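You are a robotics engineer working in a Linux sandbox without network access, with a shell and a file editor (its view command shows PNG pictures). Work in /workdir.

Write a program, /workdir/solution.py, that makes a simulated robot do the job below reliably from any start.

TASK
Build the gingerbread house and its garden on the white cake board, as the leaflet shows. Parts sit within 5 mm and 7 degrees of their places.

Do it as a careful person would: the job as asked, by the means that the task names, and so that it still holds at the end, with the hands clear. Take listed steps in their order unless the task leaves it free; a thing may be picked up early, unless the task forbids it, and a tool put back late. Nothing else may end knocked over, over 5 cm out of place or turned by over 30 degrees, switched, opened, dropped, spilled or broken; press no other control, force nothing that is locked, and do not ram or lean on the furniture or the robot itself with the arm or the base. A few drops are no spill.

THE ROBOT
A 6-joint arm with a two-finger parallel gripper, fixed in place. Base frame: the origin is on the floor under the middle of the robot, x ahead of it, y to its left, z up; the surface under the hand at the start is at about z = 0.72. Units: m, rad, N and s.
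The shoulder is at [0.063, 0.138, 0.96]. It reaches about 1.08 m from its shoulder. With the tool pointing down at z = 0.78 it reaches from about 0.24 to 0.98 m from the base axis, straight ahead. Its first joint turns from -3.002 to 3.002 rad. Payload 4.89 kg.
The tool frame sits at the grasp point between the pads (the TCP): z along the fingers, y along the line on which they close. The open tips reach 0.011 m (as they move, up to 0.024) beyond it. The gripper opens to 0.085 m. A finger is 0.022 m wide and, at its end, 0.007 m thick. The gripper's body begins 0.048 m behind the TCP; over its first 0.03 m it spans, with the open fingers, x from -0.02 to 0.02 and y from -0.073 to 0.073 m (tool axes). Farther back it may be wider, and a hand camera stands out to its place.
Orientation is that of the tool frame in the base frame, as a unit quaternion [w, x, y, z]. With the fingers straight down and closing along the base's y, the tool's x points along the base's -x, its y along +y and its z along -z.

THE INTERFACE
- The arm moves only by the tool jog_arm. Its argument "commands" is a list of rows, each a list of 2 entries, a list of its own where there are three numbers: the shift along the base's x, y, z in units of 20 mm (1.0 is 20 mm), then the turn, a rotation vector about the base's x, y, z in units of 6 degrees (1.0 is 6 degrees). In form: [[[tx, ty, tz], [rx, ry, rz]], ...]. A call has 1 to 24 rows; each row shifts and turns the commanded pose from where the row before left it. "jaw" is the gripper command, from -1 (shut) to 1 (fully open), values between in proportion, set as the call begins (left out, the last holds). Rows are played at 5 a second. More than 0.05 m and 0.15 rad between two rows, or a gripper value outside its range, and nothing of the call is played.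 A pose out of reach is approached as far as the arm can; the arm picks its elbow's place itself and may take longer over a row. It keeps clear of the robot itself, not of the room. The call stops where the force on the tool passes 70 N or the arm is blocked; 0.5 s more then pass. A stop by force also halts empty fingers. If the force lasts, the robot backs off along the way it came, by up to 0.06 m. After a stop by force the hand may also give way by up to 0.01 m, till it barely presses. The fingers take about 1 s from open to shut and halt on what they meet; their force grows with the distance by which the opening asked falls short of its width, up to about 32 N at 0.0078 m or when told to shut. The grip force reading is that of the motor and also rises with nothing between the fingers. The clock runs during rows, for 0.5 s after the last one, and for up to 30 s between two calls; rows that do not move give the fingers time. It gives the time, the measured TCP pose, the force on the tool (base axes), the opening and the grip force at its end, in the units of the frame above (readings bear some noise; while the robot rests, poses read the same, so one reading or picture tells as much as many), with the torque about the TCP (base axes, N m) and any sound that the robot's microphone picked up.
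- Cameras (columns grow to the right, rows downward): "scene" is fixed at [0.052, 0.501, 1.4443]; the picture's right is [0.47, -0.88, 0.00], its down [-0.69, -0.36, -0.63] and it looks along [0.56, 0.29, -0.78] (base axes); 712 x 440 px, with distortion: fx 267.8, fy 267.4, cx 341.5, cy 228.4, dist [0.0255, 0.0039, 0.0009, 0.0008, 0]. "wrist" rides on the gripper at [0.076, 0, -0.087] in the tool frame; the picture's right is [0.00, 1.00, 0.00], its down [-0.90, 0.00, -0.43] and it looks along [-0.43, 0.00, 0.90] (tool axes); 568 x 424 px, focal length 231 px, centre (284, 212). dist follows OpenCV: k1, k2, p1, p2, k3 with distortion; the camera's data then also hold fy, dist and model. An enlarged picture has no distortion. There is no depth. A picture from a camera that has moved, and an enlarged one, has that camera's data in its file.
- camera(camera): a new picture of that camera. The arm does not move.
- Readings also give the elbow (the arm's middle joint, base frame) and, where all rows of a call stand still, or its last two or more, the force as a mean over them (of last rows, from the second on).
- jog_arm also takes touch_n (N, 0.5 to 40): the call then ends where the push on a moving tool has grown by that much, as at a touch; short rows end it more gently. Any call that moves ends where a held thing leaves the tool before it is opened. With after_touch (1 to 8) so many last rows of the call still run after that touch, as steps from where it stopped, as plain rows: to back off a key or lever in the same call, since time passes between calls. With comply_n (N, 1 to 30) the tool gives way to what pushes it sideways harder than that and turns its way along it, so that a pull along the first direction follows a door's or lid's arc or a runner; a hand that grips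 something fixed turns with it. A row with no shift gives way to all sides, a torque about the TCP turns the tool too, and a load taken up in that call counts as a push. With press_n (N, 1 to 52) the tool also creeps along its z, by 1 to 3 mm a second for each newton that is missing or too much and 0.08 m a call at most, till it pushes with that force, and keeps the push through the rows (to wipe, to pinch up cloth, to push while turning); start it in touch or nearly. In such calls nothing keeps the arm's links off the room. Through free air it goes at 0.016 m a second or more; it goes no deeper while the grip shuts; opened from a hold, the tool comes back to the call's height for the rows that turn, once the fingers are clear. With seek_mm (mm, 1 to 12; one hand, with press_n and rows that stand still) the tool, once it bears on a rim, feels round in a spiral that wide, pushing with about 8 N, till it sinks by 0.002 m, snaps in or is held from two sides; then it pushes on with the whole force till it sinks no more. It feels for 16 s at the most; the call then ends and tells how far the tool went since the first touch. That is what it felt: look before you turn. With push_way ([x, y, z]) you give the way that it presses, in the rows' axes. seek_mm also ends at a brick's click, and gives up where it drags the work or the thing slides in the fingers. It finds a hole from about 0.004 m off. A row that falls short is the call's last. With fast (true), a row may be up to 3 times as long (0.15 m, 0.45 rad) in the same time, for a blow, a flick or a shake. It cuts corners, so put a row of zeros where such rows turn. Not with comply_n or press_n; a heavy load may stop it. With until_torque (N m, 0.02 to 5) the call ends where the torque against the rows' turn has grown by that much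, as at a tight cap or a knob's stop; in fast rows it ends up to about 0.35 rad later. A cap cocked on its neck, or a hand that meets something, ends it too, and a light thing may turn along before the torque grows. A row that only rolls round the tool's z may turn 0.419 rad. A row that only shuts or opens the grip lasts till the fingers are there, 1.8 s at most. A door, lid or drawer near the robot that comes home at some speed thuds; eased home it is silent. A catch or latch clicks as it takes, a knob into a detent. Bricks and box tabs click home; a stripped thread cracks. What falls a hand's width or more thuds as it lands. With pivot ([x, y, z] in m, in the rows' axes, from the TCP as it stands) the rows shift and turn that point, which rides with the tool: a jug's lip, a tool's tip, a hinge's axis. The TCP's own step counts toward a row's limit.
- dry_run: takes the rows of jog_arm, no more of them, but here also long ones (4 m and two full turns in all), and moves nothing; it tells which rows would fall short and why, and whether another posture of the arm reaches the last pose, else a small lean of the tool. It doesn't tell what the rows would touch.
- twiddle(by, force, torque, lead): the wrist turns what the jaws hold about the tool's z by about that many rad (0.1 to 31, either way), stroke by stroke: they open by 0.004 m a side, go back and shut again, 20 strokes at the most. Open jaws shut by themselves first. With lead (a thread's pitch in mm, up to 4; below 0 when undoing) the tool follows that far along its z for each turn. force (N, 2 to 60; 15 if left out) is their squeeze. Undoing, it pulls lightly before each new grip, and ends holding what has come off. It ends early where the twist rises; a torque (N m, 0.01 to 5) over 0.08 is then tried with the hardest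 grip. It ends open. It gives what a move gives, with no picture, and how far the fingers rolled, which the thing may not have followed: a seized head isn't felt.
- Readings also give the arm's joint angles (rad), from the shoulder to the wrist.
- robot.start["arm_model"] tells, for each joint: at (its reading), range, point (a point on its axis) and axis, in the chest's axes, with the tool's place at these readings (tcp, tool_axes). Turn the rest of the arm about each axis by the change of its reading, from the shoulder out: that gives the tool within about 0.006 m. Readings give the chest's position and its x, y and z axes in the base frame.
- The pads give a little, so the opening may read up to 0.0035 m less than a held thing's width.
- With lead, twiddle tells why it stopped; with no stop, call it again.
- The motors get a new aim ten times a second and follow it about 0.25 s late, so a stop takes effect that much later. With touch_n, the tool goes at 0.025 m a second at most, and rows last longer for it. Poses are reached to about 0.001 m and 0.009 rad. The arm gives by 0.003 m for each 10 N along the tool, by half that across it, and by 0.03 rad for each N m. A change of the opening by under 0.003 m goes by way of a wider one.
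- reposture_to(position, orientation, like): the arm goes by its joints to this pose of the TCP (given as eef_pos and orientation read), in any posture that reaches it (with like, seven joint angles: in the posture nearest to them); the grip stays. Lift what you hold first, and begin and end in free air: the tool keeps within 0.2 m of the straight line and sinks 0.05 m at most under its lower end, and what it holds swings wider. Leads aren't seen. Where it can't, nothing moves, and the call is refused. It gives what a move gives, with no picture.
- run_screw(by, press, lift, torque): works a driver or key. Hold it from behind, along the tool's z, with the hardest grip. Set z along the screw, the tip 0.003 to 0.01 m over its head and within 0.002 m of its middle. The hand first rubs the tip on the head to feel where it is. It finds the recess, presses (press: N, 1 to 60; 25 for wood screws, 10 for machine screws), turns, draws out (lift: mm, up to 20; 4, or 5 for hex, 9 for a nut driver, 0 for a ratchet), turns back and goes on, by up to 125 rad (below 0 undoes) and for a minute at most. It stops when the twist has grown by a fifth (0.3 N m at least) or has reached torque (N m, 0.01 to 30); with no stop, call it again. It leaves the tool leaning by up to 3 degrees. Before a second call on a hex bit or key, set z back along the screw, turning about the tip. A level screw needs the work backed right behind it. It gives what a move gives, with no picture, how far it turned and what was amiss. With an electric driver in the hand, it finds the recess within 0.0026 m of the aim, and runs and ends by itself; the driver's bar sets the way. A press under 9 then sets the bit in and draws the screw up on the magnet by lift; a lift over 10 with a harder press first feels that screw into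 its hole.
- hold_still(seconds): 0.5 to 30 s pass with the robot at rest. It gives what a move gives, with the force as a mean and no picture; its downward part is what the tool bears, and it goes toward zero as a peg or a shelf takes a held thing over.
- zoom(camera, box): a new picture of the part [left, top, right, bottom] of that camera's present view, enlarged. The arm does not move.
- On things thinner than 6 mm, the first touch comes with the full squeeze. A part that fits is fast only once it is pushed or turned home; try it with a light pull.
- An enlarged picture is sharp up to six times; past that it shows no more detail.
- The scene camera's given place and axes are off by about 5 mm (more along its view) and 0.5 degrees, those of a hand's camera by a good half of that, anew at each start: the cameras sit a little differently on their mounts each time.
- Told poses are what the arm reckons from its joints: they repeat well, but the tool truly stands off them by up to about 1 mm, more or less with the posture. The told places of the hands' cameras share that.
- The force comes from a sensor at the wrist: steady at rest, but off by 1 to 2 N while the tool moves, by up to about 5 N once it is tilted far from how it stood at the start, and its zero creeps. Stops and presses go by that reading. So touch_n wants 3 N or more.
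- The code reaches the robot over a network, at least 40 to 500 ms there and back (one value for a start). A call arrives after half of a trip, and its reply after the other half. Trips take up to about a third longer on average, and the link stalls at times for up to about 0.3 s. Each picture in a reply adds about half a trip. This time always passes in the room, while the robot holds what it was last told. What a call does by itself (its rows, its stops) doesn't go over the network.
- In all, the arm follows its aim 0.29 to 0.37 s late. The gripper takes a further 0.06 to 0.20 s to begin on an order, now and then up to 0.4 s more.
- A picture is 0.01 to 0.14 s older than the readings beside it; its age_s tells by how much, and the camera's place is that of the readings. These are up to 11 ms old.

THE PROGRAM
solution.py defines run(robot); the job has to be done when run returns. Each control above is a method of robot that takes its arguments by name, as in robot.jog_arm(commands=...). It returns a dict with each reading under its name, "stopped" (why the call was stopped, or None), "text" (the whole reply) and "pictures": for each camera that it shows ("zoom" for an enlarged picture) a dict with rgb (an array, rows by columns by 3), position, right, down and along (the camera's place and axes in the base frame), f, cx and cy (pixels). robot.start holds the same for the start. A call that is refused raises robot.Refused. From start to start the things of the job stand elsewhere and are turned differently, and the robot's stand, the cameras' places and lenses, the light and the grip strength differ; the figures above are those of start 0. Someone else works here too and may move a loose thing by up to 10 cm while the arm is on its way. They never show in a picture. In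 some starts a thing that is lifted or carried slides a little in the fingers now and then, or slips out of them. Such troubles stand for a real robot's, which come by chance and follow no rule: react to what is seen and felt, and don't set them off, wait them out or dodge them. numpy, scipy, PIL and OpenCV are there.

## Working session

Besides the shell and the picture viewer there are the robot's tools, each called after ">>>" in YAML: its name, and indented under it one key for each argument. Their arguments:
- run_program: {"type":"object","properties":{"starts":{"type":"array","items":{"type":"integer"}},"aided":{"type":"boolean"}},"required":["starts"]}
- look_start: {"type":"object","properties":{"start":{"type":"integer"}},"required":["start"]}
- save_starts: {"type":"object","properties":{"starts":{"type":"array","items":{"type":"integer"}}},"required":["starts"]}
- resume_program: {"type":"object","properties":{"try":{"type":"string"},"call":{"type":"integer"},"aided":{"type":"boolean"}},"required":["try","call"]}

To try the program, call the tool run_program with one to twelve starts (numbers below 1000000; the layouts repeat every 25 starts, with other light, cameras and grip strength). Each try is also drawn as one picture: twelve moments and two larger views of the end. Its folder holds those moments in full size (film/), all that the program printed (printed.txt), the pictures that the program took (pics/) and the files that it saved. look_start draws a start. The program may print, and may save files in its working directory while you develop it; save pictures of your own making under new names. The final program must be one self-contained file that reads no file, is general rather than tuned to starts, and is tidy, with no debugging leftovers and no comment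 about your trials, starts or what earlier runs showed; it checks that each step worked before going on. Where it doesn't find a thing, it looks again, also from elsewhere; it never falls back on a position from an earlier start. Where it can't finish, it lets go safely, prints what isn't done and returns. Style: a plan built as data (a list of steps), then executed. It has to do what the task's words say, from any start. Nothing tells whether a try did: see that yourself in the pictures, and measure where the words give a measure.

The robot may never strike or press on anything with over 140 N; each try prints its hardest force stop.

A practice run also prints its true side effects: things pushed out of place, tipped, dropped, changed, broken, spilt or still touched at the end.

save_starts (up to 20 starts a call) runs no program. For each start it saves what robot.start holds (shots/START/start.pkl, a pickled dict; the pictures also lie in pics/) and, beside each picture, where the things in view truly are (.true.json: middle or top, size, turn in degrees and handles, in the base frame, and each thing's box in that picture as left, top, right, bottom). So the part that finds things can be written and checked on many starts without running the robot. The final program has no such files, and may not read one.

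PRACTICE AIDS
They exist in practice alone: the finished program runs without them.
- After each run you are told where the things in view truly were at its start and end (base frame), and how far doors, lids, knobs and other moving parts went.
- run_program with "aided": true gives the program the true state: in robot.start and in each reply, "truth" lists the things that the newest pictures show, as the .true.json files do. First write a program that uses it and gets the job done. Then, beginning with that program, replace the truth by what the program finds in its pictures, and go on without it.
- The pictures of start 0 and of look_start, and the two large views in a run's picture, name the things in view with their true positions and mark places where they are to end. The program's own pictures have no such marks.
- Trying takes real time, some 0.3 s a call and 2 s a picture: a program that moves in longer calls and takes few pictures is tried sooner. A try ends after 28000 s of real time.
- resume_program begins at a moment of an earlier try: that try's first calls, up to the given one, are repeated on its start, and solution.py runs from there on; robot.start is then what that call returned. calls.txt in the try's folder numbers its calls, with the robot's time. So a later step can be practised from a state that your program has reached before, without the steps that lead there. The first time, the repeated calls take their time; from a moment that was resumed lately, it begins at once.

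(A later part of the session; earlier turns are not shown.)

```bash
cd /workdir; cat src/a_geometry.py src/b_parts.py src/b_plan.py src/b_robot.py
```

```text
"""Builds the gingerbread house and its garden on the slotted cake board.

The hand camera finds the board and every part by fitting their known shapes to its pictures.
PLAN lists the leaflet's steps; each is planned against a model of the table, carried out and checked.
"""
from collections import Counter
from contextlib import suppress
from dataclasses import dataclass
from functools import lru_cache
from itertools import combinations, product

import cv2
import numpy as np
from scipy.ndimage import gaussian_filter1d, maximum_filter1d
from scipy.optimize import least_squares
from scipy.spatial import ConvexHull, cKDTree
from scipy.spatial.transform import Rotation

MM = 0.001
DEG = np.pi / 180
UP = np.array([0.0, 0.0, 1.0])


class Trouble(Exception):
    """A move or a look did not go as it should."""


# ---------------------------------------------------------------- poses (4 x 4 matrices)

def frame(axes=None, origin=(0, 0, 0)):
    pose = np.eye(4)
    if axes is not None:
        pose[:3, :3] = axes
    pose[:3, 3] = origin
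    return pose


def shift(x, y, z):
    return frame(origin=(x, y, z))


def turn(x, y, z):
    return frame(Rotation.from_rotvec([x, y, z]).as_matrix())


def inverse(pose):
    return frame(pose[:3, :3].T, -pose[:3, :3].T @ pose[:3, 3])


def carry(pose, points):
    return np.asarray(points) @ pose[:3, :3].T + pose[:3, 3]


def moved(pose, by):
    return shift(*by) @ pose


def nudged(pose, step):
    """The pose after a shift and a turn (six numbers) in its own axes."""
    return pose @ shift(*step[:3]) @ turn(*step[3:])


def pivoted(pose, point, rotation):
    """The pose after a turn in its own axes, about a point of its own."""
    return pose @ shift(*point) @ rotation @ inverse(shift(*point))


def offset(start, end):
    """The step that nudges start to end."""
    between = inverse(start) @ end
    return np.r_[between[:3, 3], Rotation.from_matrix(between[:3, :3]).as_rotvec()]


def unit(vectors):
    return vectors / np.maximum(np.linalg.norm(vectors, axis=-1, keepdims=True), 1e-12)


def angle_between(a, b):
    return float(np.arccos(np.clip(unit(a) @ unit(b), -1, 1)))


def heading(vector):
    return float(np.arctan2(vector[1], vector[0]))


def level(angle):
    return np.array([np.cos(angle), np.sin(angle), 0.0])


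def wrapped(angle):
    return (angle + np.pi) % (2 * np.pi) - np.pi


def swing(a, b):
    """The smallest turn that takes direction a to direction b."""
    return turn(*(unit(np.cross(a, b)) * angle_between(a, b)))


def scattered(points, count):
    """So many of the points, as far from each other as may be."""
    chosen, gaps = [], np.linalg.norm(points - points.mean(0), axis=1)
    for _ in range(min(count, len(points))):
        chosen.append(gaps.argmax())
        reach = np.linalg.norm(points - points[chosen[-1]], axis=1)
        gaps = np.minimum(gaps, reach) if len(chosen) > 1 else reach
    return points[chosen]


# ---------------------------------------------------------------- solids

class Solid:
    """A closed surface through a stack of rings, all of one colour."""

    def __init__(self, rings, colour):
        rings = np.asarray(rings, float) * MM
        axis = unit(rings[-1].mean(0) - rings[0].mean(0))
        if np.cross(rings[0], np.roll(rings[0], -1, 0)).sum(0) @ axis < 0:
            rings = rings[:, ::-1]
        count, around = rings.shape[:2]
        index = np.arange(count * around).reshape(count, around)
        after = np.roll(index, -1, 1)
        self.colour, self.points, self.caps = colour, rings.reshape(-1, 3), (index[0], index[-1])
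        self.quads = np.stack([index[:-1], after[:-1], after[1:], index[1:]], -1).reshape(-1, 4)
        corners = self.points[self.quads]
        sides = unit(np.cross(corners[:, 2] - corners[:, 0], corners[:, 3] - corners[:, 1]))
        self.normals = np.vstack([sides, -axis, axis])
        self.middles = np.vstack([corners.mean(1), rings[0].mean(0), rings[-1].mean(0)])
        faces = np.vstack([np.full(around, len(sides)), index[:-1], np.full(around, len(sides) + 1)])
        along_rings = np.stack([index, after, faces[1:], faces[:-1]], -1)
        across_rings = np.stack([index[1:], index[:-1], index[:-1], np.roll(index[:-1], 1, 1)], -1)
        self.edges = np.vstack([along_rings.reshape(-1, 4), across_rings.reshape(-1, 4)])

    def facing(self, eye):
        return np.einsum("ij,ij->i", self.normals, eye - self.middles) > 0

    def rim(self, eye):
        """The ends of the edges that part the seen side from the hidden one, all in one sense."""
        seen = self.facing(eye)
        left, right = seen[self.edges[:, 2]], seen[self.edges[:, 3]]
        ends = np.where(left[:, None], self.edges[:, :2], self.edges[:, 1::-1])[left != right]
        return self.points[ends[:, 0]], self.points[ends[:, 1]]

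    def paint(self, mask, pixels, eye):
        seen = self.facing(eye)
        fixed = np.round(np.clip(pixels - 0.5, -4000, 4000) * 16).astype(np.int32)
        for quad in self.quads[seen[:-2]]:
            cv2.fillConvexPoly(mask, fixed[quad], 1, shift=4)
        for cap, shown in zip(self.caps, seen[-2:]):
            if shown:
                cv2.fillPoly(mask, [fixed[cap]], 1, shift=4)

    def cloud(self, gap):
        """Points all over the surface, about gap apart."""
        def ticks(length):
            return np.linspace(0, 1, int(length / gap) + 2)

        points = []
        for a, b, c, d in self.points[self.quads]:
            s, t = ticks(np.linalg.norm(b - a))[:, None, None], ticks(np.linalg.norm(d - a))[None, :, None]
            points.append(((a + s * (b - a)) * (1 - t) + (d + s * (c - d)) * t).reshape(-1, 3))
        flat = np.argsort(abs(self.normals[-1]))[:2]
        for cap in self.caps:
            ring = self.points[cap]
            low, high = ring.min(0), ring.max(0)
            grid = np.stack(np.meshgrid(*[np.arange(a, b + 1e-9, gap) for a, b in zip(low, high)]), -1).reshape(-1, 3)
            contour = (ring[:, flat] / MM).astype(np.float32)
            points.append(grid[[cv2.pointPolygonTest(contour, tuple(p[flat] / MM), False) >= 0 for p in grid]])
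        points = np.vstack(points)
        return points[np.unique(np.round(points / (0.6 * gap)), axis=0, return_index=True)[1]]


def inset(outline, by):
    """A polygon drawn in by so much on every side."""
    along = unit(np.roll(outline, -1, 0) - outline)
    inward = along[:, ::-1] * [-1, 1] * np.sign(cv2.contourArea(outline.astype(np.float32), True))
    before = np.roll(inward, 1, 0)
    return outline + by * (inward + before) / np.maximum(1 + (inward * before).sum(1), 0.6)[:, None]


def slab(outline, low, high, colour, bevel=0.0):
    """An outline in x and y, from z = low to high (mm)."""
    outline = np.asarray(outline, float)
    layers = [(bevel, low), (0, low + bevel), (0, high - bevel), (bevel, high)] if bevel else [(0, low), (0, high)]
    return Solid([np.c_[inset(outline, by), np.full(len(outline), z)] for by, z in layers], colour)


def upright(half_outline, thickness, colour, bevel=0.5):
    """A symmetric outline in x and z, given by its right half from the bottom up, so thick in y (mm)."""
    outline = list(half_outline) + [(-x, z) for x, z in reversed(half_outline) if x]
    flat = slab(outline, -thickness / 2, thickness / 2, colour, bevel)
    return Solid(flat.points.reshape(-1, len(outline), 3)[..., [0, 2, 1]] / MM, colour)


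def circle(radius, at=(0, 0), corners=24):
    angles = np.arange(corners) * 2 * np.pi / corners
    return np.c_[np.cos(angles), np.sin(angles)] * radius + at


def rectangle(length, width, at=(0, 0), corner=0.0):
    signs = np.array([(1, 1), (-1, 1), (-1, -1), (1, -1)])
    middles = signs * (length / 2 - corner, width / 2 - corner) + at
    if not corner:
        return middles
    arcs = np.tile(circle(corner, corners=16), (2, 1))
    return np.vstack([middle + arcs[4 * k:4 * k + 5] for k, middle in enumerate(middles)])


def lathe(profile, colour, at=(0, 0)):
    """A round solid from (radius, z) pairs (mm)."""
    return Solid([np.c_[circle(radius, at), np.full(24, z)] for radius, z in profile], colour)


# ---------------------------------------------------------------- the kit (mm)

BOARD_THICK, TRAY_THICK, RAIL_HIGH = 18 * MM, 9 * MM, 9 * MM
SLOT_DEEP, SLOT_WIDE, HOLE_DEEP, WELL_DEEP = 14, 6.65, 13, 5
PITCH = 40 * DEG
RIDGE = 105 - SLOT_DEEP

SLOTS = ([rectangle(100.7, SLOT_WIDE, (0, y)) for y in (-8, 78)]
         + [rectangle(SLOT_WIDE, 70.7, (x, 35)) for x in (-47, 47)]
         + [rectangle(26.7, SLOT_WIDE, (x, -30)) for x in (-106, 106)]
         + [rectangle(60.7, SLOT_WIDE, (x, -92)) for x in (-85, 85)])
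HOLES = [circle(2.96, (x, 75), 12) for x in (-112, 112)]
WELLS = [circle(9.77, (x, y), 16) for x in (-22, 22) for y in (-50, -88)]
BOARD_EDGE = rectangle(280.25, 220.25, corner=18)
TRAY_EDGE = rectangle(260, 280, corner=16)
RACK_GROOVES, MAT_GROOVES = [(236, 0, y) for y in (-110, -45, 30, 105)], [(144, -46, 105)]     # length, x, y


def rails(grooves):
    return [slab(rectangle(length, 6, (x, y + side)), 0, RAIL_HIGH / MM, None)
            for length, x, y in grooves for side in (-6.75, 6.75)]


def down_the_middle(grooves, gap):
    """Points along grooves, in metres."""
    return np.array([(x + along, y, 0) for length, x, y in grooves for along in np.arange(15 - length / 2, length / 2 - 14, gap)]) * MM


@dataclass(eq=False)
class Shape:
    """A kind of thing. Its origin is the middle of its underside; boards have theirs on top."""
    name: str
    solids: list
    flat: bool = False      # a biscuit that stands in a slot
    round: bool = False     # the same all round its z

    def __post_init__(self):
        self.colour = self.solids[0].colour
        self.corners = np.vstack([solid.points for solid in self.solids])
        self.high = self.corners[:, 2].max()
        self.half_base = self.corners[self.corners[:, 2] < self.corners[:, 2].min() + MM, 0].max()
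        self.middle = (self.corners.min(0) + self.corners.max(0)) / 2
        self.body = (self.solids[0].points.min(0) + self.solids[0].points.max(0)) / 2
        self.radius = np.linalg.norm(self.corners - self.middle, axis=1).max()
        self.clouds = [solid.cloud(3 * MM if np.ptp(solid.points, axis=0).max() < 0.25 else 0.03) for solid in self.solids]
        self.cloud = np.vstack(self.clouds)
        self.sketch, self.flesh = scattered(self.cloud, 120), scattered(self.clouds[0], 60)


def biscuit(name, colour, half_outline):
    return Shape(name, [upright(half_outline, 6, colour)], flat=True)


def gumdrop(colour):
    profile = [(7.8, 0), (8.9, 1.3), (8.9, 12.5), (7.7, 15.9), (5.8, 18.7), (0.5, 20)]
    return Shape(colour + " gumdrop", [lathe(profile, colour)], round=True)


GABLE = biscuit("gable", "brown", [(48.5, 0), (50, 1.5), (50, 38.2), (57.9, 44.8), (69.2, 58.3), (63.7, 63.1),
                                    (57.5, 56.7), (0, 105)])
WALL = biscuit("wall", "brown", [(33.5, 0), (35, 1.5), (35, 14), (39, 14), (39, 60)])
FENCE = biscuit("fence", "brown", [(28.5, 0), (30, 1.5), (30, 37.1), (22.5, 44), (15, 37.1), (7.5, 44), (0, 37.1)])
FOOT = biscuit("tree foot", "green", [(11.5, 0), (13, 1.5), (13, 20.5), (24.7, 20.5), (12.7, 38.5), (19.7, 38.5),
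                                      (9.7, 55.5), (13.5, 55.5), (8, 67), (4.9, 67), (3.4, 65.5), (3.4, 43.2)])
TIP = biscuit("tree tip", "green", [(0, 29.3), (3.4, 29.3), (3.4, 1.5), (4.9, 0), (13, 0), (13, 6.2), (25, 6.2),
                                    (12.7, 24.5), (19.7, 24.5), (9.8, 41.5), (14.7, 41.5), (5.8, 59.5), (8.7, 59.5),
                                    (0, 75)])
ROOF = Shape("roof", [slab(rectangle(74, 120), 0, 6, "brown", 0.6),
                      lathe([(9, 6), (9, 17), (7.5, 19)], "red")])
CHIMNEY = Shape("chimney", [upright([(0, 12.8), (16.9, 0), (16.9, 39)], 22.3, "brown", 0.3),
                            slab(rectangle(33.9, 22.4), 39, 43.2, "white", 0.6)])
BALL, BALL_AT = 11, 61
LOLLIPOP = Shape("lollipop", [lathe([(BALL * np.sin(a), BALL_AT - BALL * np.cos(a))
                                     for a in np.linspace(0.2, 3.1, 13)], "pink"),
                              lathe([(2, 0), (2.5, 0.5), (2.5, 49.4)], "white")], round=True)
GUMDROPS = {colour: gumdrop(colour) for colour in ("red", "yellow", "orange", "purple")}
KIT = {GABLE: 2, WALL: 2, ROOF: 2, CHIMNEY: 1, LOLLIPOP: 2, FOOT: 2, TIP: 2, FENCE: 2, **dict.fromkeys(GUMDROPS.values(), 1)}

BOARD = Shape("cake board", [slab(BOARD_EDGE, -BOARD_THICK / MM, 0, "white")])
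RACK = Shape("cream board", [slab(TRAY_EDGE, -TRAY_THICK / MM, 0, "white")] + rails(RACK_GROOVES))
MAT = Shape("pink board", [slab(TRAY_EDGE, -TRAY_THICK / MM, 0, "mat")] + rails(MAT_GROOVES)
            + [lathe([(8.5, 0), (8.5, 16)], None, (x, 105)) for x in (58, 111)])
GROOVES = {RACK: RACK_GROOVES, MAT: MAT_GROOVES}
LEAFLET = Shape("leaflet", [upright([(210, 0), (210, 297)], 4, "white", 0)])
LEAFLET_LEAN = 26 * DEG

# The ways in which each part can rest: how it is tipped from upright, and the angle after which a turn repeats it.
ON_FACE, ON_SIDE, ON_HEAD = turn(np.pi / 2, 0, 0), turn(0, np.pi / 2, 0), turn(np.pi, 0, 0)
RESTS = {shape: [(np.eye(4), np.pi), (ON_FACE, 2 * np.pi)] for shape in (GABLE, WALL, FOOT, TIP, FENCE)}
RESTS[ROOF] = [(np.eye(4), np.pi)]
RESTS[CHIMNEY] = [(np.eye(4), np.pi), (ON_FACE, 2 * np.pi), (ON_SIDE, 2 * np.pi), (ON_HEAD, np.pi)]
RESTS[LOLLIPOP] = [(turn(0, np.arccos((BALL - 2.5) / BALL_AT), 0), 2 * np.pi)]
RESTS.update({shape: [(np.eye(4), 0), (ON_SIDE, 2 * np.pi)] for shape in GUMDROPS.values()})


def resting(shape, tipped):
    """The pose of a shape that lies so on z = 0, with the middle of its coloured body over the origin."""
    middle = carry(tipped, shape.body)
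    return shift(-middle[0], -middle[1], -carry(tipped, shape.corners)[:, 2].min()) @ tipped


def squared(shape, pose):
    """The same pose; but a round thing that lies is spun so that its y is level."""
    return pose @ turn(0, 0, heading(pose[2, :2])) if shape.round and pose[2, 2] <= 0.9 else pose


def spins(shape):
    """The turns that leave a shape as it was."""
    return [turn(0, 0, angle) for angle in np.arange(0, 360, 15 if shape.round else 180) * DEG]


# ---------------------------------------------------------------- the plan

@dataclass(eq=False)
class Step:
    name: str
    shape: Shape
    place: np.ndarray       # the part's pose on the cake board, or on the part that it slides over
    socket: float = 0.0     # how far it sinks into a slot, hole or well
    needs: tuple = ()       # the steps whose parts it rests on
    over: str = None        # the step whose part it slides over


def seat(name, shape, x, y, socket, yaw=0):
    return Step(name, shape, shift(x * MM, y * MM, -socket * MM) @ turn(0, 0, yaw * DEG), socket * MM)


def roof(name, side):
    place = shift(0, 35 * MM, RIDGE * MM) @ turn(0, side * PITCH, 0) @ shift(side * 37.5 * MM, 0, 0)
    return Step(name, ROOF, place, needs=("back gable", "front gable"))


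def tree_tip(name, foot):
    return Step(name, TIP, shift(0, 0, SLOT_DEEP * MM) @ turn(0, 0, np.pi / 2), 23 * MM, (foot,), foot)


PLAN = [
    seat("back gable", GABLE, 0, 78, SLOT_DEEP),
    seat("front gable", GABLE, 0, -8, SLOT_DEEP),
    seat("left wall", WALL, -47, 35, SLOT_DEEP, 90),
    seat("right wall", WALL, 47, 35, SLOT_DEEP, 90),
    roof("left roof", -1),
    roof("right roof", 1),
    Step("chimney", CHIMNEY, shift(0, 35 * MM, 86.5 * MM), needs=("left roof", "right roof")),
    seat("left lollipop", LOLLIPOP, -112, 75, HOLE_DEEP),
    seat("right lollipop", LOLLIPOP, 112, 75, HOLE_DEEP),
    seat("left tree foot", FOOT, -106, -30, SLOT_DEEP),
    seat("right tree foot", FOOT, 106, -30, SLOT_DEEP),
    tree_tip("left tree tip", "left tree foot"),
    tree_tip("right tree tip", "right tree foot"),
    seat("red gumdrop", GUMDROPS["red"], -22, -50, WELL_DEEP),
    seat("yellow gumdrop", GUMDROPS["yellow"], 22, -50, WELL_DEEP),
    seat("orange gumdrop", GUMDROPS["orange"], -22, -88, WELL_DEEP),
    seat("purple gumdrop", GUMDROPS["purple"], 22, -88, WELL_DEEP),
    seat("left fence", FENCE, -85, -92, SLOT_DEEP),
    seat("right fence", FENCE, 85, -92, SLOT_DEEP),
]


def nearest_spin(shape, goal, pose):
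    """The goal, spun to the likeness of it that is nearest to a pose."""
    if shape.round:
        return frame(swing(pose[:3, 2], goal[:3, 2])[:3, :3] @ pose[:3, :3], goal[:3, 3])
    return min((goal @ spin for spin in spins(shape)), key=lambda spun: np.linalg.norm(offset(spun, pose)[3:]))


def error_of(shape, pose, goal):
    """How far a part's middle is from where it would be at the goal, and by what angle it is turned."""
    goal = nearest_spin(shape, goal, pose)
    distance = np.linalg.norm(carry(pose, shape.middle) - carry(goal, shape.middle))
    return distance, np.linalg.norm(offset(goal, pose)[3:])


def sits_right(shape, pose, goal):
    """Biscuits have to be home, as other parts rest on them; a lollipop leans in its hole."""
    distance, angle = error_of(shape, pose, goal)
    most_mm, most_degrees = (2.7, 3.2) if shape.flat else (6, 8) if shape is LOLLIPOP else (3.8, 6)
    return distance < most_mm * MM and angle < most_degrees * DEG


# ---------------------------------------------------------------- the robot's shape

CAMERA = frame(Rotation.from_matrix(np.array([[0, -0.9026, -0.4305], [1, 0, 0], [0, -0.4305, 0.9026]])).as_matrix(),
               (0.0765, 0, -0.0866))
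WIDE_FOCAL, WIDE_SIZE = 231.1, np.array([568, 424])
POINT_DOWN = frame(np.diag([-1.0, 1.0, -1.0]))
FULL_OPENING = 85 * MM


def tip_reach(opening):
    """How far the fingertips stand beyond the TCP; they swing forward as they shut."""
    return np.sqrt((57.5 * MM) ** 2 - (opening / 2 - 5.5 * MM) ** 2) - 33 * MM


@lru_cache(maxsize=64)
def gripper_balls(opening):
    """Balls (x, y, z, radius in the tool's frame) that fill out the fingers, their links and the palm."""
    half, tip = opening / 2 / MM, tip_reach(opening) / MM
    lever = 0.8 * (1 - opening / FULL_OPENING)
    pivot, knuckle = (half + 7.7, tip - 44.5), (half + 25.7, tip - 51)
    crank = (30.6 + 31.7 * np.cos(lever - 0.12), -83.5 + 31.7 * np.sin(lever - 0.12))
    links = [((half + 3.75, tip - 3.75), (half + 3.75, tip - 34), 11, 3.75),
             ((half + 10.5, tip - 15), (half + 11, tip - 42), 8, 3.75),
             (pivot, knuckle, 15, 6), (pivot, (13.2, -77.5), 19.5, 6.5), (knuckle, crank, 15, 6),
             (crank, (30.6, -83.5), 15, 7), ((28, -78), (0, -78), 30, 12)]
    balls = []
    for start, end, wide, radius in links:
        for y, z in np.linspace(start, end, int(np.linalg.norm(np.subtract(end, start)) / radius / 1.2) + 2):
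            for x in np.linspace(radius - wide, wide - radius, int((wide - radius) / radius / 0.65) + 2):
                balls += [(x, y, z, radius), (x, -y, z, radius)]
    return np.array(balls) * MM


@lru_cache(maxsize=64)
def hand_balls(opening):
    """The gripper's balls, with the fingertips' corners, the camera and the wrist."""
    corners = [(x * 11 * MM, y * (opening / 2 + out), tip_reach(opening), 0)
               for x in (-1, 1) for y in (-1, 1) for out in (0, 7 * MM)]
    body = [(83, 0, -100, 33), (52, 0, -112, 24), (0, 0, -102, 43), (0, 0, -130, 43), (0, 0, -165, 48),
            (0, 0, -205, 50), (0, 0, -245, 55), (0, 0, -275, 50)]
    return np.vstack([gripper_balls(opening), corners, np.array(body) * MM])


AXIS, SHOULDER_HIGH = np.array([0.06, 0.0, 0.0]), 0.96
UPPER_ARM, FOREARM, SIDEWAYS, WRIST, HAND = 0.425, 0.392, 0.134, 0.1, 0.2421
JOINT_RANGE = np.array([(-2.9, 2.9), (-1.6, 1.9), (0.25, 2.6), (-1.05, 4.6), (0.5, 2.64), (-2.93, 2.93)])


def skeleton(joints):
    """The tool's pose at six joint angles, and the chain of joints from the shoulder to the hand."""
    base, shoulder, elbow, pitch, yaw, roll = joints
    ahead, side = level(base), level(base + np.pi / 2)
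    chain = [AXIS + SHOULDER_HIGH * UP]
    for length, lean in ((UPPER_ARM, shoulder), (FOREARM, shoulder + elbow)):
        chain.append(chain[-1] + length * (np.sin(lean) * ahead + np.cos(lean) * UP))
    droop = shoulder + elbow - pitch
    link = np.cos(droop) * ahead - np.sin(droop) * UP
    chain += [chain[-1] + SIDEWAYS * side, chain[-1] + SIDEWAYS * side + WRIST * link]
    z = np.cos(yaw) * side + np.sin(yaw) * np.cross(side, link)
    x = -np.cos(roll) * link - np.sin(roll) * np.cross(z, link)
    return frame(np.column_stack([x, np.cross(z, x), z]), chain[-1] + HAND * z), np.array(chain)


def joints_for(tool):
    """The six joint angles that reach a pose with the elbow up, or None."""
    x, z = tool[:3, 0], tool[:3, 2]
    hub = tool[:3, 3] - HAND * z - AXIS - SHOULDER_HIGH * UP
    out = np.hypot(*hub[:2])
    if out < 2 * SIDEWAYS:
        return None
    base = heading(hub) - np.arcsin(SIDEWAYS / out)
    ahead, side = level(base), level(base + np.pi / 2)
    link = unit(np.cross(z, side))
    far, high = (hub - WRIST * link) @ ahead, hub[2] - WRIST * link[2]
    elbow = np.arccos(np.clip((far ** 2 + high ** 2 - UPPER_ARM ** 2 - FOREARM ** 2) / (2 * UPPER_ARM * FOREARM), -1, 1))
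    shoulder = np.arctan2(far, high) - np.arctan2(FOREARM * np.sin(elbow), UPPER_ARM + FOREARM * np.cos(elbow))
    joints = np.array([base, shoulder, elbow, shoulder + elbow - np.arctan2(-link[2], link @ ahead),
                       np.arccos(np.clip(z @ side, -1, 1)), np.arctan2(np.cross(x, link) @ z, -link @ x)])
    return joints if ((joints > JOINT_RANGE[:, 0]) & (joints < JOINT_RANGE[:, 1])).all() else None
```

```bash
cd /workdir; cat src/c_vision.py src/d_arm.py
```

```text
# ---------------------------------------------------------------- pictures

# Where each material lies in the plane of log(red / green), log(blue / green), with the cake board at 0, 0.
TINTS = {
    "brown": [(0.27, -0.21), (0.62, -0.21), (1.15, -0.6), (1.0, -1.1), (0.66, -0.93)],
    "green": [(-0.1, -0.22), (-0.5, -0.1), (-1.4, -0.6), (-0.8, -1.4), (0.0, -0.8)],
    "red": [(0.72, 0.04), (2.6, 0.35), (2.6, -0.9), (1.2, -0.5), (0.72, -0.22)],
    "pink": [(0.56, 0.07), (1.6, 0.22), (1.6, 0.9), (0.5, 0.33)],
    "purple": [(0.05, 0.3), (0.38, 0.28), (1.3, 1.0), (0.5, 1.7)],
    "orange": [(0.43, -0.62), (0.64, -0.56), (1.3, -1.1), (1.3, -2.6), (0.55, -2.6)],
    "yellow": [(0.0, -0.7), (0.3, -0.75), (0.44, -0.95), (0.54, -2.6), (0.0, -2.6)],
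    "mat": [(0.12, 0.14), (0.12, -0.05), (0.35, -0.19), (0.55, -0.15), (0.52, 0.2)],
}
TINT_STEP, TINT_CELLS = 0.01, 600
COVERED, ALIKE = 1, 2       # bits of a mask: something is in front; something of the same colour is behind


def tint_table(polygon):
    """How far inside the polygon each tint lies; below 0 outside."""
    inside = np.zeros((TINT_CELLS, TINT_CELLS), np.uint8)
    cv2.fillPoly(inside, [np.round(np.array(polygon) / TINT_STEP + TINT_CELLS / 2).astype(np.int32)], 1)
    depth = cv2.distanceTransform(inside, cv2.DIST_L2, 3) - cv2.distanceTransform(1 - inside, cv2.DIST_L2, 3)
    return depth * TINT_STEP


TINT_TABLES = {name: tint_table(polygon) for name, polygon in TINTS.items()}


def tint_of(rgb):
    logs = np.log(np.maximum(rgb, 0) + 3)
    return logs[..., [0, 2]] - logs[..., 1:2]


def softly(values, width):
    return 0.5 + 0.5 * np.tanh(values / width)


class Lens:
    """What has been learnt about the hand camera: its told mount on the tool, its true seat on that, its white."""

    def __init__(self):
        self.mount, self.seat, self.sightings = CAMERA, np.eye(4), 0
        self.white = np.array([-0.1, 0.1])

    def note_mount(self, mount):
        self.sightings += 1
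        self.mount = nudged(self.mount, offset(self.mount, mount) / self.sightings)

    def kinship(self, rgb, colour):
        """How far inside a material's range of tints each colour lies."""
        cells = np.clip((tint_of(rgb) - self.white) / TINT_STEP + TINT_CELLS / 2 + 0.5, 0, TINT_CELLS - 1).astype(int)
        return TINT_TABLES[colour][cells[..., 1], cells[..., 0]]


class View:
    """One picture of the hand camera."""

    def __init__(self, picture, lens, opening):
        self.lens, self.f, self.centre = lens, picture["f"], np.array([picture["cx"], picture["cy"]])
        axes = np.column_stack([picture[name] for name in ("right", "down", "along")])
        self.told = frame(Rotation.from_matrix(axes).as_matrix(), picture["position"])
        self.rgb = picture["rgb"].astype(np.float32)
        self.size = np.array(self.rgb.shape[1::-1])
        self.hand = self.hand_mask(opening)

    @property
    def pose(self):
        return self.told @ self.lens.seat

    @property
    def tool(self):
        return self.told @ inverse(self.lens.mount)

    def pixels(self, seen):
        return self.centre + self.f * seen[..., :2] / np.maximum(seen[..., 2:], 5 * MM)

    def project(self, points):
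        return self.pixels(carry(inverse(self.pose), points))

    def scale(self, point):
        """Pixels to the metre at that point."""
        return self.f / max(carry(inverse(self.pose), point)[2], 0.02)

    def rays(self, pixels):
        return np.concatenate([(pixels - self.centre) / self.f, np.ones(np.shape(pixels)[:-1] + (1,))], -1) @ self.pose[:3, :3].T

    def on_plane(self, pixels, z):
        rays, eye = self.rays(pixels), self.pose[:3, 3]
        return eye + rays * (z - eye[2]) / np.minimum(rays[..., 2:], -0.02)

    def blank(self):
        return np.zeros(self.rgb.shape[:2], np.uint8)

    def hand_mask(self, opening):
        mask = self.blank()
        balls = gripper_balls(opening)
        seen = carry(inverse(self.lens.mount @ self.lens.seat), balls[:, :3])
        angles = np.arange(8) * np.pi / 4
        for middle, radius in zip(seen, balls[:, 3] * 1.15 + 0.7 * MM):
            if middle[2] > radius + 10 * MM:
                side = unit(np.cross(middle, [0, 1, 0]))
                ring = np.outer(np.cos(angles), side) + np.outer(np.sin(angles), unit(np.cross(middle, side)))
                cv2.fillConvexPoly(mask, np.clip(self.pixels(middle + radius * ring), -4000, 4000).astype(np.int32), 1)
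        return mask

    def read(self, image, pixels, outside=0):
        """The image's values at a grid of pixel places."""
        places = (pixels - 0.5).astype(np.float32)
        return cv2.remap(image, places[..., 0], places[..., 1], cv2.INTER_LINEAR, borderValue=outside)

    def at(self, mask, pixels, outside=1):
        inside = ((pixels >= 0) & (pixels < self.size)).all(-1)
        cells = np.clip(pixels, 0, self.size - 1).astype(int)
        return np.where(inside, mask[cells[..., 1], cells[..., 0]], outside)

    def holds(self, point):
        return carry(inverse(self.pose), point)[2] > 0.03 and self.at(self.blank(), self.project(point)) == 0

    def shows(self, colour, scale):
        """How surely each pixel has that colour, bridging lines of icing. Pale, white and dark are matters of degree."""
        smooth = cv2.GaussianBlur(self.rgb, (0, 0), max(0.7, 0.4 * MM * scale))
        if colour == "pale":
            return np.clip(1 + (tint_of(smooth)[..., 1] - self.lens.white[1]) / 0.8, 0, 1).astype(np.float32)
        if colour == "white":
            light = np.log(smooth[..., 1] + smooth[..., 2] + 10)
            return 0.5 + 0.6 * (light - np.median(light[self.hand == 0]))
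        bridge = np.ones((2 * int((7 if colour == "dark" else 2.5) * MM * scale) + 3,) * 2, np.uint8)
        if colour == "dark":
            light = np.log(smooth.mean(2) + 5)
            return np.clip(cv2.morphologyEx(light, cv2.MORPH_BLACKHAT, bridge) / 0.5, 0, 1)
        likeness = softly(self.lens.kinship(smooth, colour), 0.055).astype(np.float32)
        if colour == "brown":
            likeness *= np.clip((tint_of(smooth)[..., 0] - self.lens.white[0]) / 0.55, 0, 1.1) ** 1.5
        return cv2.morphologyEx(likeness, cv2.MORPH_CLOSE, bridge) if colour in ("brown", "green") else likeness

    def silhouette(self, solids, pose, mask=None):
        mask = self.blank() if mask is None else mask
        local = inverse(self.pose) @ pose
        for solid in solids:
            seen = carry(local, solid.points)
            if seen[:, 2].min() > 10 * MM:
                solid.paint(mask, self.pixels(seen), inverse(local)[:3, 3])
        return mask


# ---------------------------------------------------------------- fitting shapes to pictures

@dataclass
class Marks:
    """Points of a shape's outline, and where a picture has that outline."""
    view: View
    points: np.ndarray
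    normals: np.ndarray
    found: np.ndarray
    weights: np.ndarray

    def errors(self, pose):
        return ((self.view.project(carry(pose, self.points)) - self.found) * self.normals).sum(1)


def spread(view, pose, starts, ends, gap=5.0):
    """Points along edges, a few pixels apart, with their pixels and the edges' normals in the picture."""
    run = view.project(carry(pose, ends)) - view.project(carry(pose, starts))
    length = np.minimum(np.linalg.norm(run, axis=1), 2000)
    counts = np.where(length > 0.7, np.maximum(length // gap, 1), 0).astype(int)
    edge = np.repeat(np.arange(len(counts)), counts)
    share = (np.arange(len(edge)) - (np.cumsum(counts) - counts)[edge] + 0.5) / counts[edge]
    points = starts[edge] + share[:, None] * (ends - starts)[edge]
    return points, view.project(carry(pose, points)), unit(run[edge][:, ::-1] * [-1, 1])


def find_edges(view, points, pixels, normals, reach, judge):
    """Along each normal, the sharpest step that judge(inside, outside) takes for the one sought."""
    if not len(points):
        return Marks(view, points, normals, pixels, np.zeros(0))
    side = 5
    steps = 0.5 * np.arange(-int(2 * reach) - 2 * side, int(2 * reach) + 2 * side + 1)
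    places = pixels[:, None] + normals[:, None] * steps[None, :, None]
    across = normals[:, None, ::-1] * [-1, 1]
    profile = sum(view.read(view.rgb, places + k * across) for k in (-1.0, 0.0, 1.0)) / 3
    smooth = gaussian_filter1d(profile, 1.6, axis=1)
    trust = judge(smooth[:, :-2 * side], smooth[:, 2 * side:])
    slope = np.linalg.norm(gaussian_filter1d(profile, 1.6, axis=1, order=1), axis=2)[:, side:-side]
    steps = steps[side:-side]
    peaks = (slope >= np.roll(slope, 1, 1)) & (slope > np.roll(slope, -1, 1)) & (abs(steps) <= reach)
    contrast = slope / (smooth[:, side:-side].mean(2) + 10)
    score = peaks * trust * np.sqrt(contrast) * (1 - 0.5 * (steps / (reach + side)) ** 2)
    row, best = np.arange(len(points)), np.clip(score.argmax(1), 1, len(steps) - 2)
    before, top, after = slope[row, best - 1], slope[row, best], slope[row, best + 1]
    place = steps[best] + 0.25 * np.clip((before - after) / np.minimum(before - 2 * top + after, -1e-6), -1, 1)
    weights = (score[row, best] > 0) * trust[row, best] * np.clip(contrast[row, best] / 0.015, 0, 1)
    return Marks(view, points, normals, pixels + normals * place[:, None], weights * (weights > 0.15))


def colour_judge(lens, colour):
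    """A measure of whether an edge has that colour inside and another outside."""
    def judge(inside, outside):
        if colour == "white":
            greyer = np.linalg.norm(tint_of(outside) - lens.white, axis=-1) - np.linalg.norm(tint_of(inside) - lens.white, axis=-1)
            return np.maximum(np.clip(greyer / 0.12, 0, 1), darker_inside(outside, inside))
        within, without = lens.kinship(inside, colour), lens.kinship(outside, colour)
        apart = (np.minimum(within, 0.07) - without) / 0.1
        if colour == "brown":
            apart = np.maximum(apart, (tint_of(inside) - tint_of(outside))[..., 0] / 0.15 - 0.3)
        return np.clip(apart, 0, 1) * softly(within + 0.08, 0.04)
    return judge


def darker_inside(inside, outside):
    return np.clip((np.log((outside.mean(-1) + 5) / (inside.mean(-1) + 5)) - 0.03) / 0.1, 0, 1)


def any_step(inside, outside):
    tinted = np.clip(np.linalg.norm(tint_of(inside) - tint_of(outside), axis=-1) / 0.15 - 0.2, 0, 1)
    return np.maximum(tinted, np.maximum(darker_inside(inside, outside), darker_inside(outside, inside)))


def nearer(trimming, body, eye):
    """Whether an eye is on the trimming's side of the body."""
    return (eye - trimming.points.mean(0))[2] * (trimming.points.mean(0) - body.points.mean(0))[2] > 0


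def unhidden(view, hidden, pixels, normals):
    margin = ((pixels > 4) & (pixels < view.size - 4)).all(1)
    return margin & ~np.any([view.at(hidden, pixels + k * normals) for k in (-3, 0, 3)], 0)


def outline_marks(view, solids, pose, reach, hidden, floor=-np.inf):
    """Marks on the outlines of solids (a body and its trimmings), but for what is hidden or lower than floor."""
    eye, marks = carry(inverse(pose), view.pose[:3, 3]), []
    whole, trimmings = view.silhouette(solids, pose), view.silhouette(solids[1:], pose)
    for solid in (solid for solid in solids if solid.colour):
        points, pixels, normals = spread(view, pose, *solid.rim(eye))
        keep, judge = carry(pose, points)[:, 2] > floor, colour_judge(view.lens, solid.colour)
        free = view.at(whole, pixels + 2 * normals) == 0
        if solid is solids[0]:
            keep &= unhidden(view, hidden, pixels, normals) & free & (view.at(trimmings, pixels - 2 * normals) == 0)
        else:
            keep &= unhidden(view, hidden & COVERED, pixels, normals) & (free | nearer(solid, solids[0], eye))
            judge = any_step if solid.colour == "white" else judge
        marks.append(find_edges(view, points[keep], pixels[keep], normals[keep], reach, judge))
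    return marks


def rim_marks(view, pose, reach, hidden, rims, judge):
    rims = [np.c_[rim, np.zeros(len(rim))] * MM for rim in rims]
    points, pixels, normals = spread(view, pose, np.vstack(rims), np.vstack([np.roll(rim, -1, 0) for rim in rims]))
    keep = unhidden(view, hidden, pixels, normals)
    return find_edges(view, points[keep], pixels[keep], normals[keep], reach, judge)


def board_marks(view, pose, reach, hidden, edge=False):
    """Marks on the rims of the cake board's slots, holes and wells; if asked, lighter ones on its edge too."""
    marks = [rim_marks(view, pose, reach, hidden, SLOTS + HOLES + WELLS, darker_inside)]
    if edge:
        marks.append(rim_marks(view, pose, reach, hidden, [BOARD_EDGE], lambda *sides: 0.4 * darker_inside(*sides[::-1])))
    return marks


@dataclass
class Fit:
    pose: np.ndarray
    sought: int         # outline points that should show
    count: int          # those found in place
    fill: float = 0.0   # how much of the body shows in the right colour

    @property
    def share(self):
        return self.count / max(self.sought, 1)

    @property
    def merit(self):
        return self.share * self.fill * self.count / (self.count + 4)

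    def good(self, share=0.5, count=15):
        return self.share >= share and self.count >= count


def fit(pose, views, marker, slack, reaches, about):
    """Moves a pose till the marks of marker(view, pose, reach in pixels) lie on its outline.

    slack says how far it is likely to be off, in shifts and turns in the axes of about; reaches (m) narrow the search.
    """
    start, step, weight = pose, np.zeros(6), 1 / np.asarray(slack, float) ** 2
    axes, marks = about[:3, :3], []
    scales = {view: view.scale(about[:3, 3]) for view in views}
    for reach in reaches:
        marks = [m for view in views for m in marker(view, pose, float(np.clip(reach * scales[view], 2, 45)))]
        for _ in range(4):
            normal, pull = np.diag(weight), -weight * step
            for m in marks:
                camera, world = m.view.pose, carry(pose, m.points)
                seen = carry(inverse(camera), world)
                slope = np.c_[m.normals, -(m.normals * seen[:, :2]).sum(1) / seen[:, 2]] * m.view.f / seen[:, 2:]
                slope = slope @ camera[:3, :3].T
                rows = np.c_[slope @ axes, np.cross(world - carry(about, step[:3]), slope) @ axes]
                errors, width = m.errors(pose), max(0.7, reach * scales[m.view] / 3)
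                trust = m.weights / (1 + (errors / width) ** 2) ** 2 / (4 + width ** 2)
                normal = normal + rows.T @ (rows * trust[:, None])
                pull = pull - rows.T @ (errors * trust)
            step = step + np.linalg.solve(normal, pull)
            pose = nudged(about, step) @ inverse(about) @ start
    close = [(m.weights > 0) & (abs(m.errors(pose)) < max(1.2, 0.45 * MM * scales[m.view])) for m in marks]
    close = np.concatenate(close + [np.zeros(0, bool)])
    return Fit(pose, len(close), int(close.sum()))


def slack_of(shifts, turns):
    """Six slacks from millimetres and degrees."""
    return np.r_[np.broadcast_to(shifts, 3) * MM, np.broadcast_to(turns, 3) * DEG]


def fit_shape(shape, pose, views, slack, reaches, hidden=None, floor=-np.inf, about=None):
    def marker(view, trial, reach):
        return outline_marks(view, shape.solids, trial, reach, hidden[view] if hidden else view.hand, floor)
    about = frame(origin=carry(pose, shape.middle)) if about is None else about
    return fit(pose, views, marker, slack, np.array(reaches) * MM, about)


def fit_board(pose, views, slack, reaches, hidden=None, edge=False):
    def marker(view, trial, reach):
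        return board_marks(view, trial, reach, hidden[view] if hidden else view.hand, edge)
    return fit(pose, views, marker, slack, np.array(reaches) * MM, pose)


# ---------------------------------------------------------------- moving

def step_between(start, end):
    """The shift and the turn from one pose to another, in the base's axes."""
    return np.r_[end[:3, 3] - start[:3, 3], Rotation.from_matrix(end[:3, :3] @ start[:3, :3].T).as_rotvec()]


def stepped(pose, step):
    return frame(turn(*step[3:])[:3, :3] @ pose[:3, :3], pose[:3, 3] + step[:3])


def line(start, end, stride=0.04, twist=0.12):
    """Poses on the straight way, the start left out."""
    step = step_between(start, end)
    count = int(max(np.linalg.norm(step[:3]) / stride, np.linalg.norm(step[3:]) / twist) * 0.999) + 1
    return [stepped(start, step * k / count) for k in range(1, count + 1)]


def sweep(start, end, stride=0.04, twist=0.12):
    """Poses on the way that turns all joints evenly, the start left out."""
    first, last = joints_for(start), joints_for(end)
    if first is None or last is None:
        return line(start, end, stride, twist)
    count = len(line(start, end, stride, twist))
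    while True:
        poses = [skeleton(joints)[0] for joints in np.linspace(first, last, count + 1)]
        steps = np.array([step_between(a, b) for a, b in zip(poses, poses[1:])])
        over = max(np.linalg.norm(steps[:, :3], axis=1).max() / stride, np.linalg.norm(steps[:, 3:], axis=1).max() / twist)
        if over <= 1:
            return poses[1:]
        count = int(count * over) + 1


class Arm:
    """The robot, with the pose that it was last told to take (aim) and its last readings."""

    def __init__(self, robot):
        self.robot, self.lens = robot, Lens()
        self.note(robot.start)
        self.aim = self.pose

    def note(self, reply):
        w, x, y, z = reply["orientation"]
        self.pose = frame(Rotation.from_quat([x, y, z, w]).as_matrix(), reply["eef_pos"])
        self.opening, self.squeeze, self.reply = reply["opening"], reply["finger_force"], reply
        self.force, self.stopped = np.array(reply.get("mean force", reply["contact_force"])), reply["stopped"]
        self.crash = "crash" in reply["text"]

    def follow(self, poses, **options):
        """Goes through the poses; returns why it stopped short, or None."""
        for first in range(0, len(poses), 24):
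            way = [self.aim] + poses[first:first + 24]
            steps = [step_between(a, b) for a, b in zip(way, way[1:])]
            rows = [[(step[:3] / 0.02).tolist(), (step[3:] / (6 * DEG)).tolist()] for step in steps]
            self.note(self.robot.jog_arm(commands=rows, **options))
            if self.stopped:
                self.aim = self.nearest_on(way) if "row's line" in self.stopped else self.pose
                return self.stopped
            self.aim = way[-1]
        return None

    def nearest_on(self, way):
        poses = [pose for a, b in zip(way, way[1:]) for pose in [a] + line(a, b, 0.1 * MM)]
        return min(poses, key=lambda pose: np.linalg.norm(pose[:3, 3] - self.pose[:3, 3]))

    def go(self, pose, stride=0.04, twist=0.12, **options):
        return self.follow(line(self.aim, pose, stride, twist), **options)

    def trim(self):
        """At rest in free air: takes up a part of what lies between the aim and the measured pose; all, if it is much."""
        gap = step_between(self.aim, self.pose)
        self.aim = stepped(self.aim, gap * (1 if np.linalg.norm(gap / slack_of(3, 1.5)) > 1 else 0.3))

    def grip(self, opening):
        self.follow([self.aim], jaw=jaw_for(opening))

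    def ready(self, opening):
        """Opens the empty fingers from fully shut: only then do they go on to an asked opening without scatter."""
        self.grip(0)
        self.grip(opening)

    def picture(self, points=None, margin=1.15):
        """A picture, enlarged so that it just holds those points."""
        if points is None:
            picture = self.robot.camera(camera="wrist")["pictures"]["wrist"]
        else:
            seen = carry(inverse(self.pose @ self.lens.mount @ self.lens.seat), points)
            pixels = np.clip(WIDE_SIZE / 2 + WIDE_FOCAL * seen[:, :2] / np.maximum(seen[:, 2:], 0.01), 0, WIDE_SIZE)
            half = WIDE_SIZE / 2 * np.clip((np.ptp(pixels, axis=0) / WIDE_SIZE).max() * margin, 1 / 6, 0.999)
            middle = np.clip((pixels.min(0) + pixels.max(0)) / 2, half + 0.01, WIDE_SIZE - half - 0.01)
            picture = self.robot.zoom(camera="wrist", box=np.r_[middle - half, middle + half].tolist())["pictures"]["zoom"]
        view = View(picture, self.lens, self.opening)
        self.lens.note_mount(inverse(self.pose) @ view.told)
        self.pose = view.tool
        return view


def jaw_for(opening):
    return float(np.clip(2 * opening / FULL_OPENING - 1, -1, 1))


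def looking(target, distance, bearing, dip):
    """The tool's pose at which the camera looks at a point, along that bearing and so far below the horizon."""
    along = np.cos(dip) * level(bearing) - np.sin(dip) * UP
    right = level(bearing + np.pi / 2)
    return frame(np.column_stack([right, np.cross(along, right), along]), target - distance * along) @ inverse(CAMERA)
```

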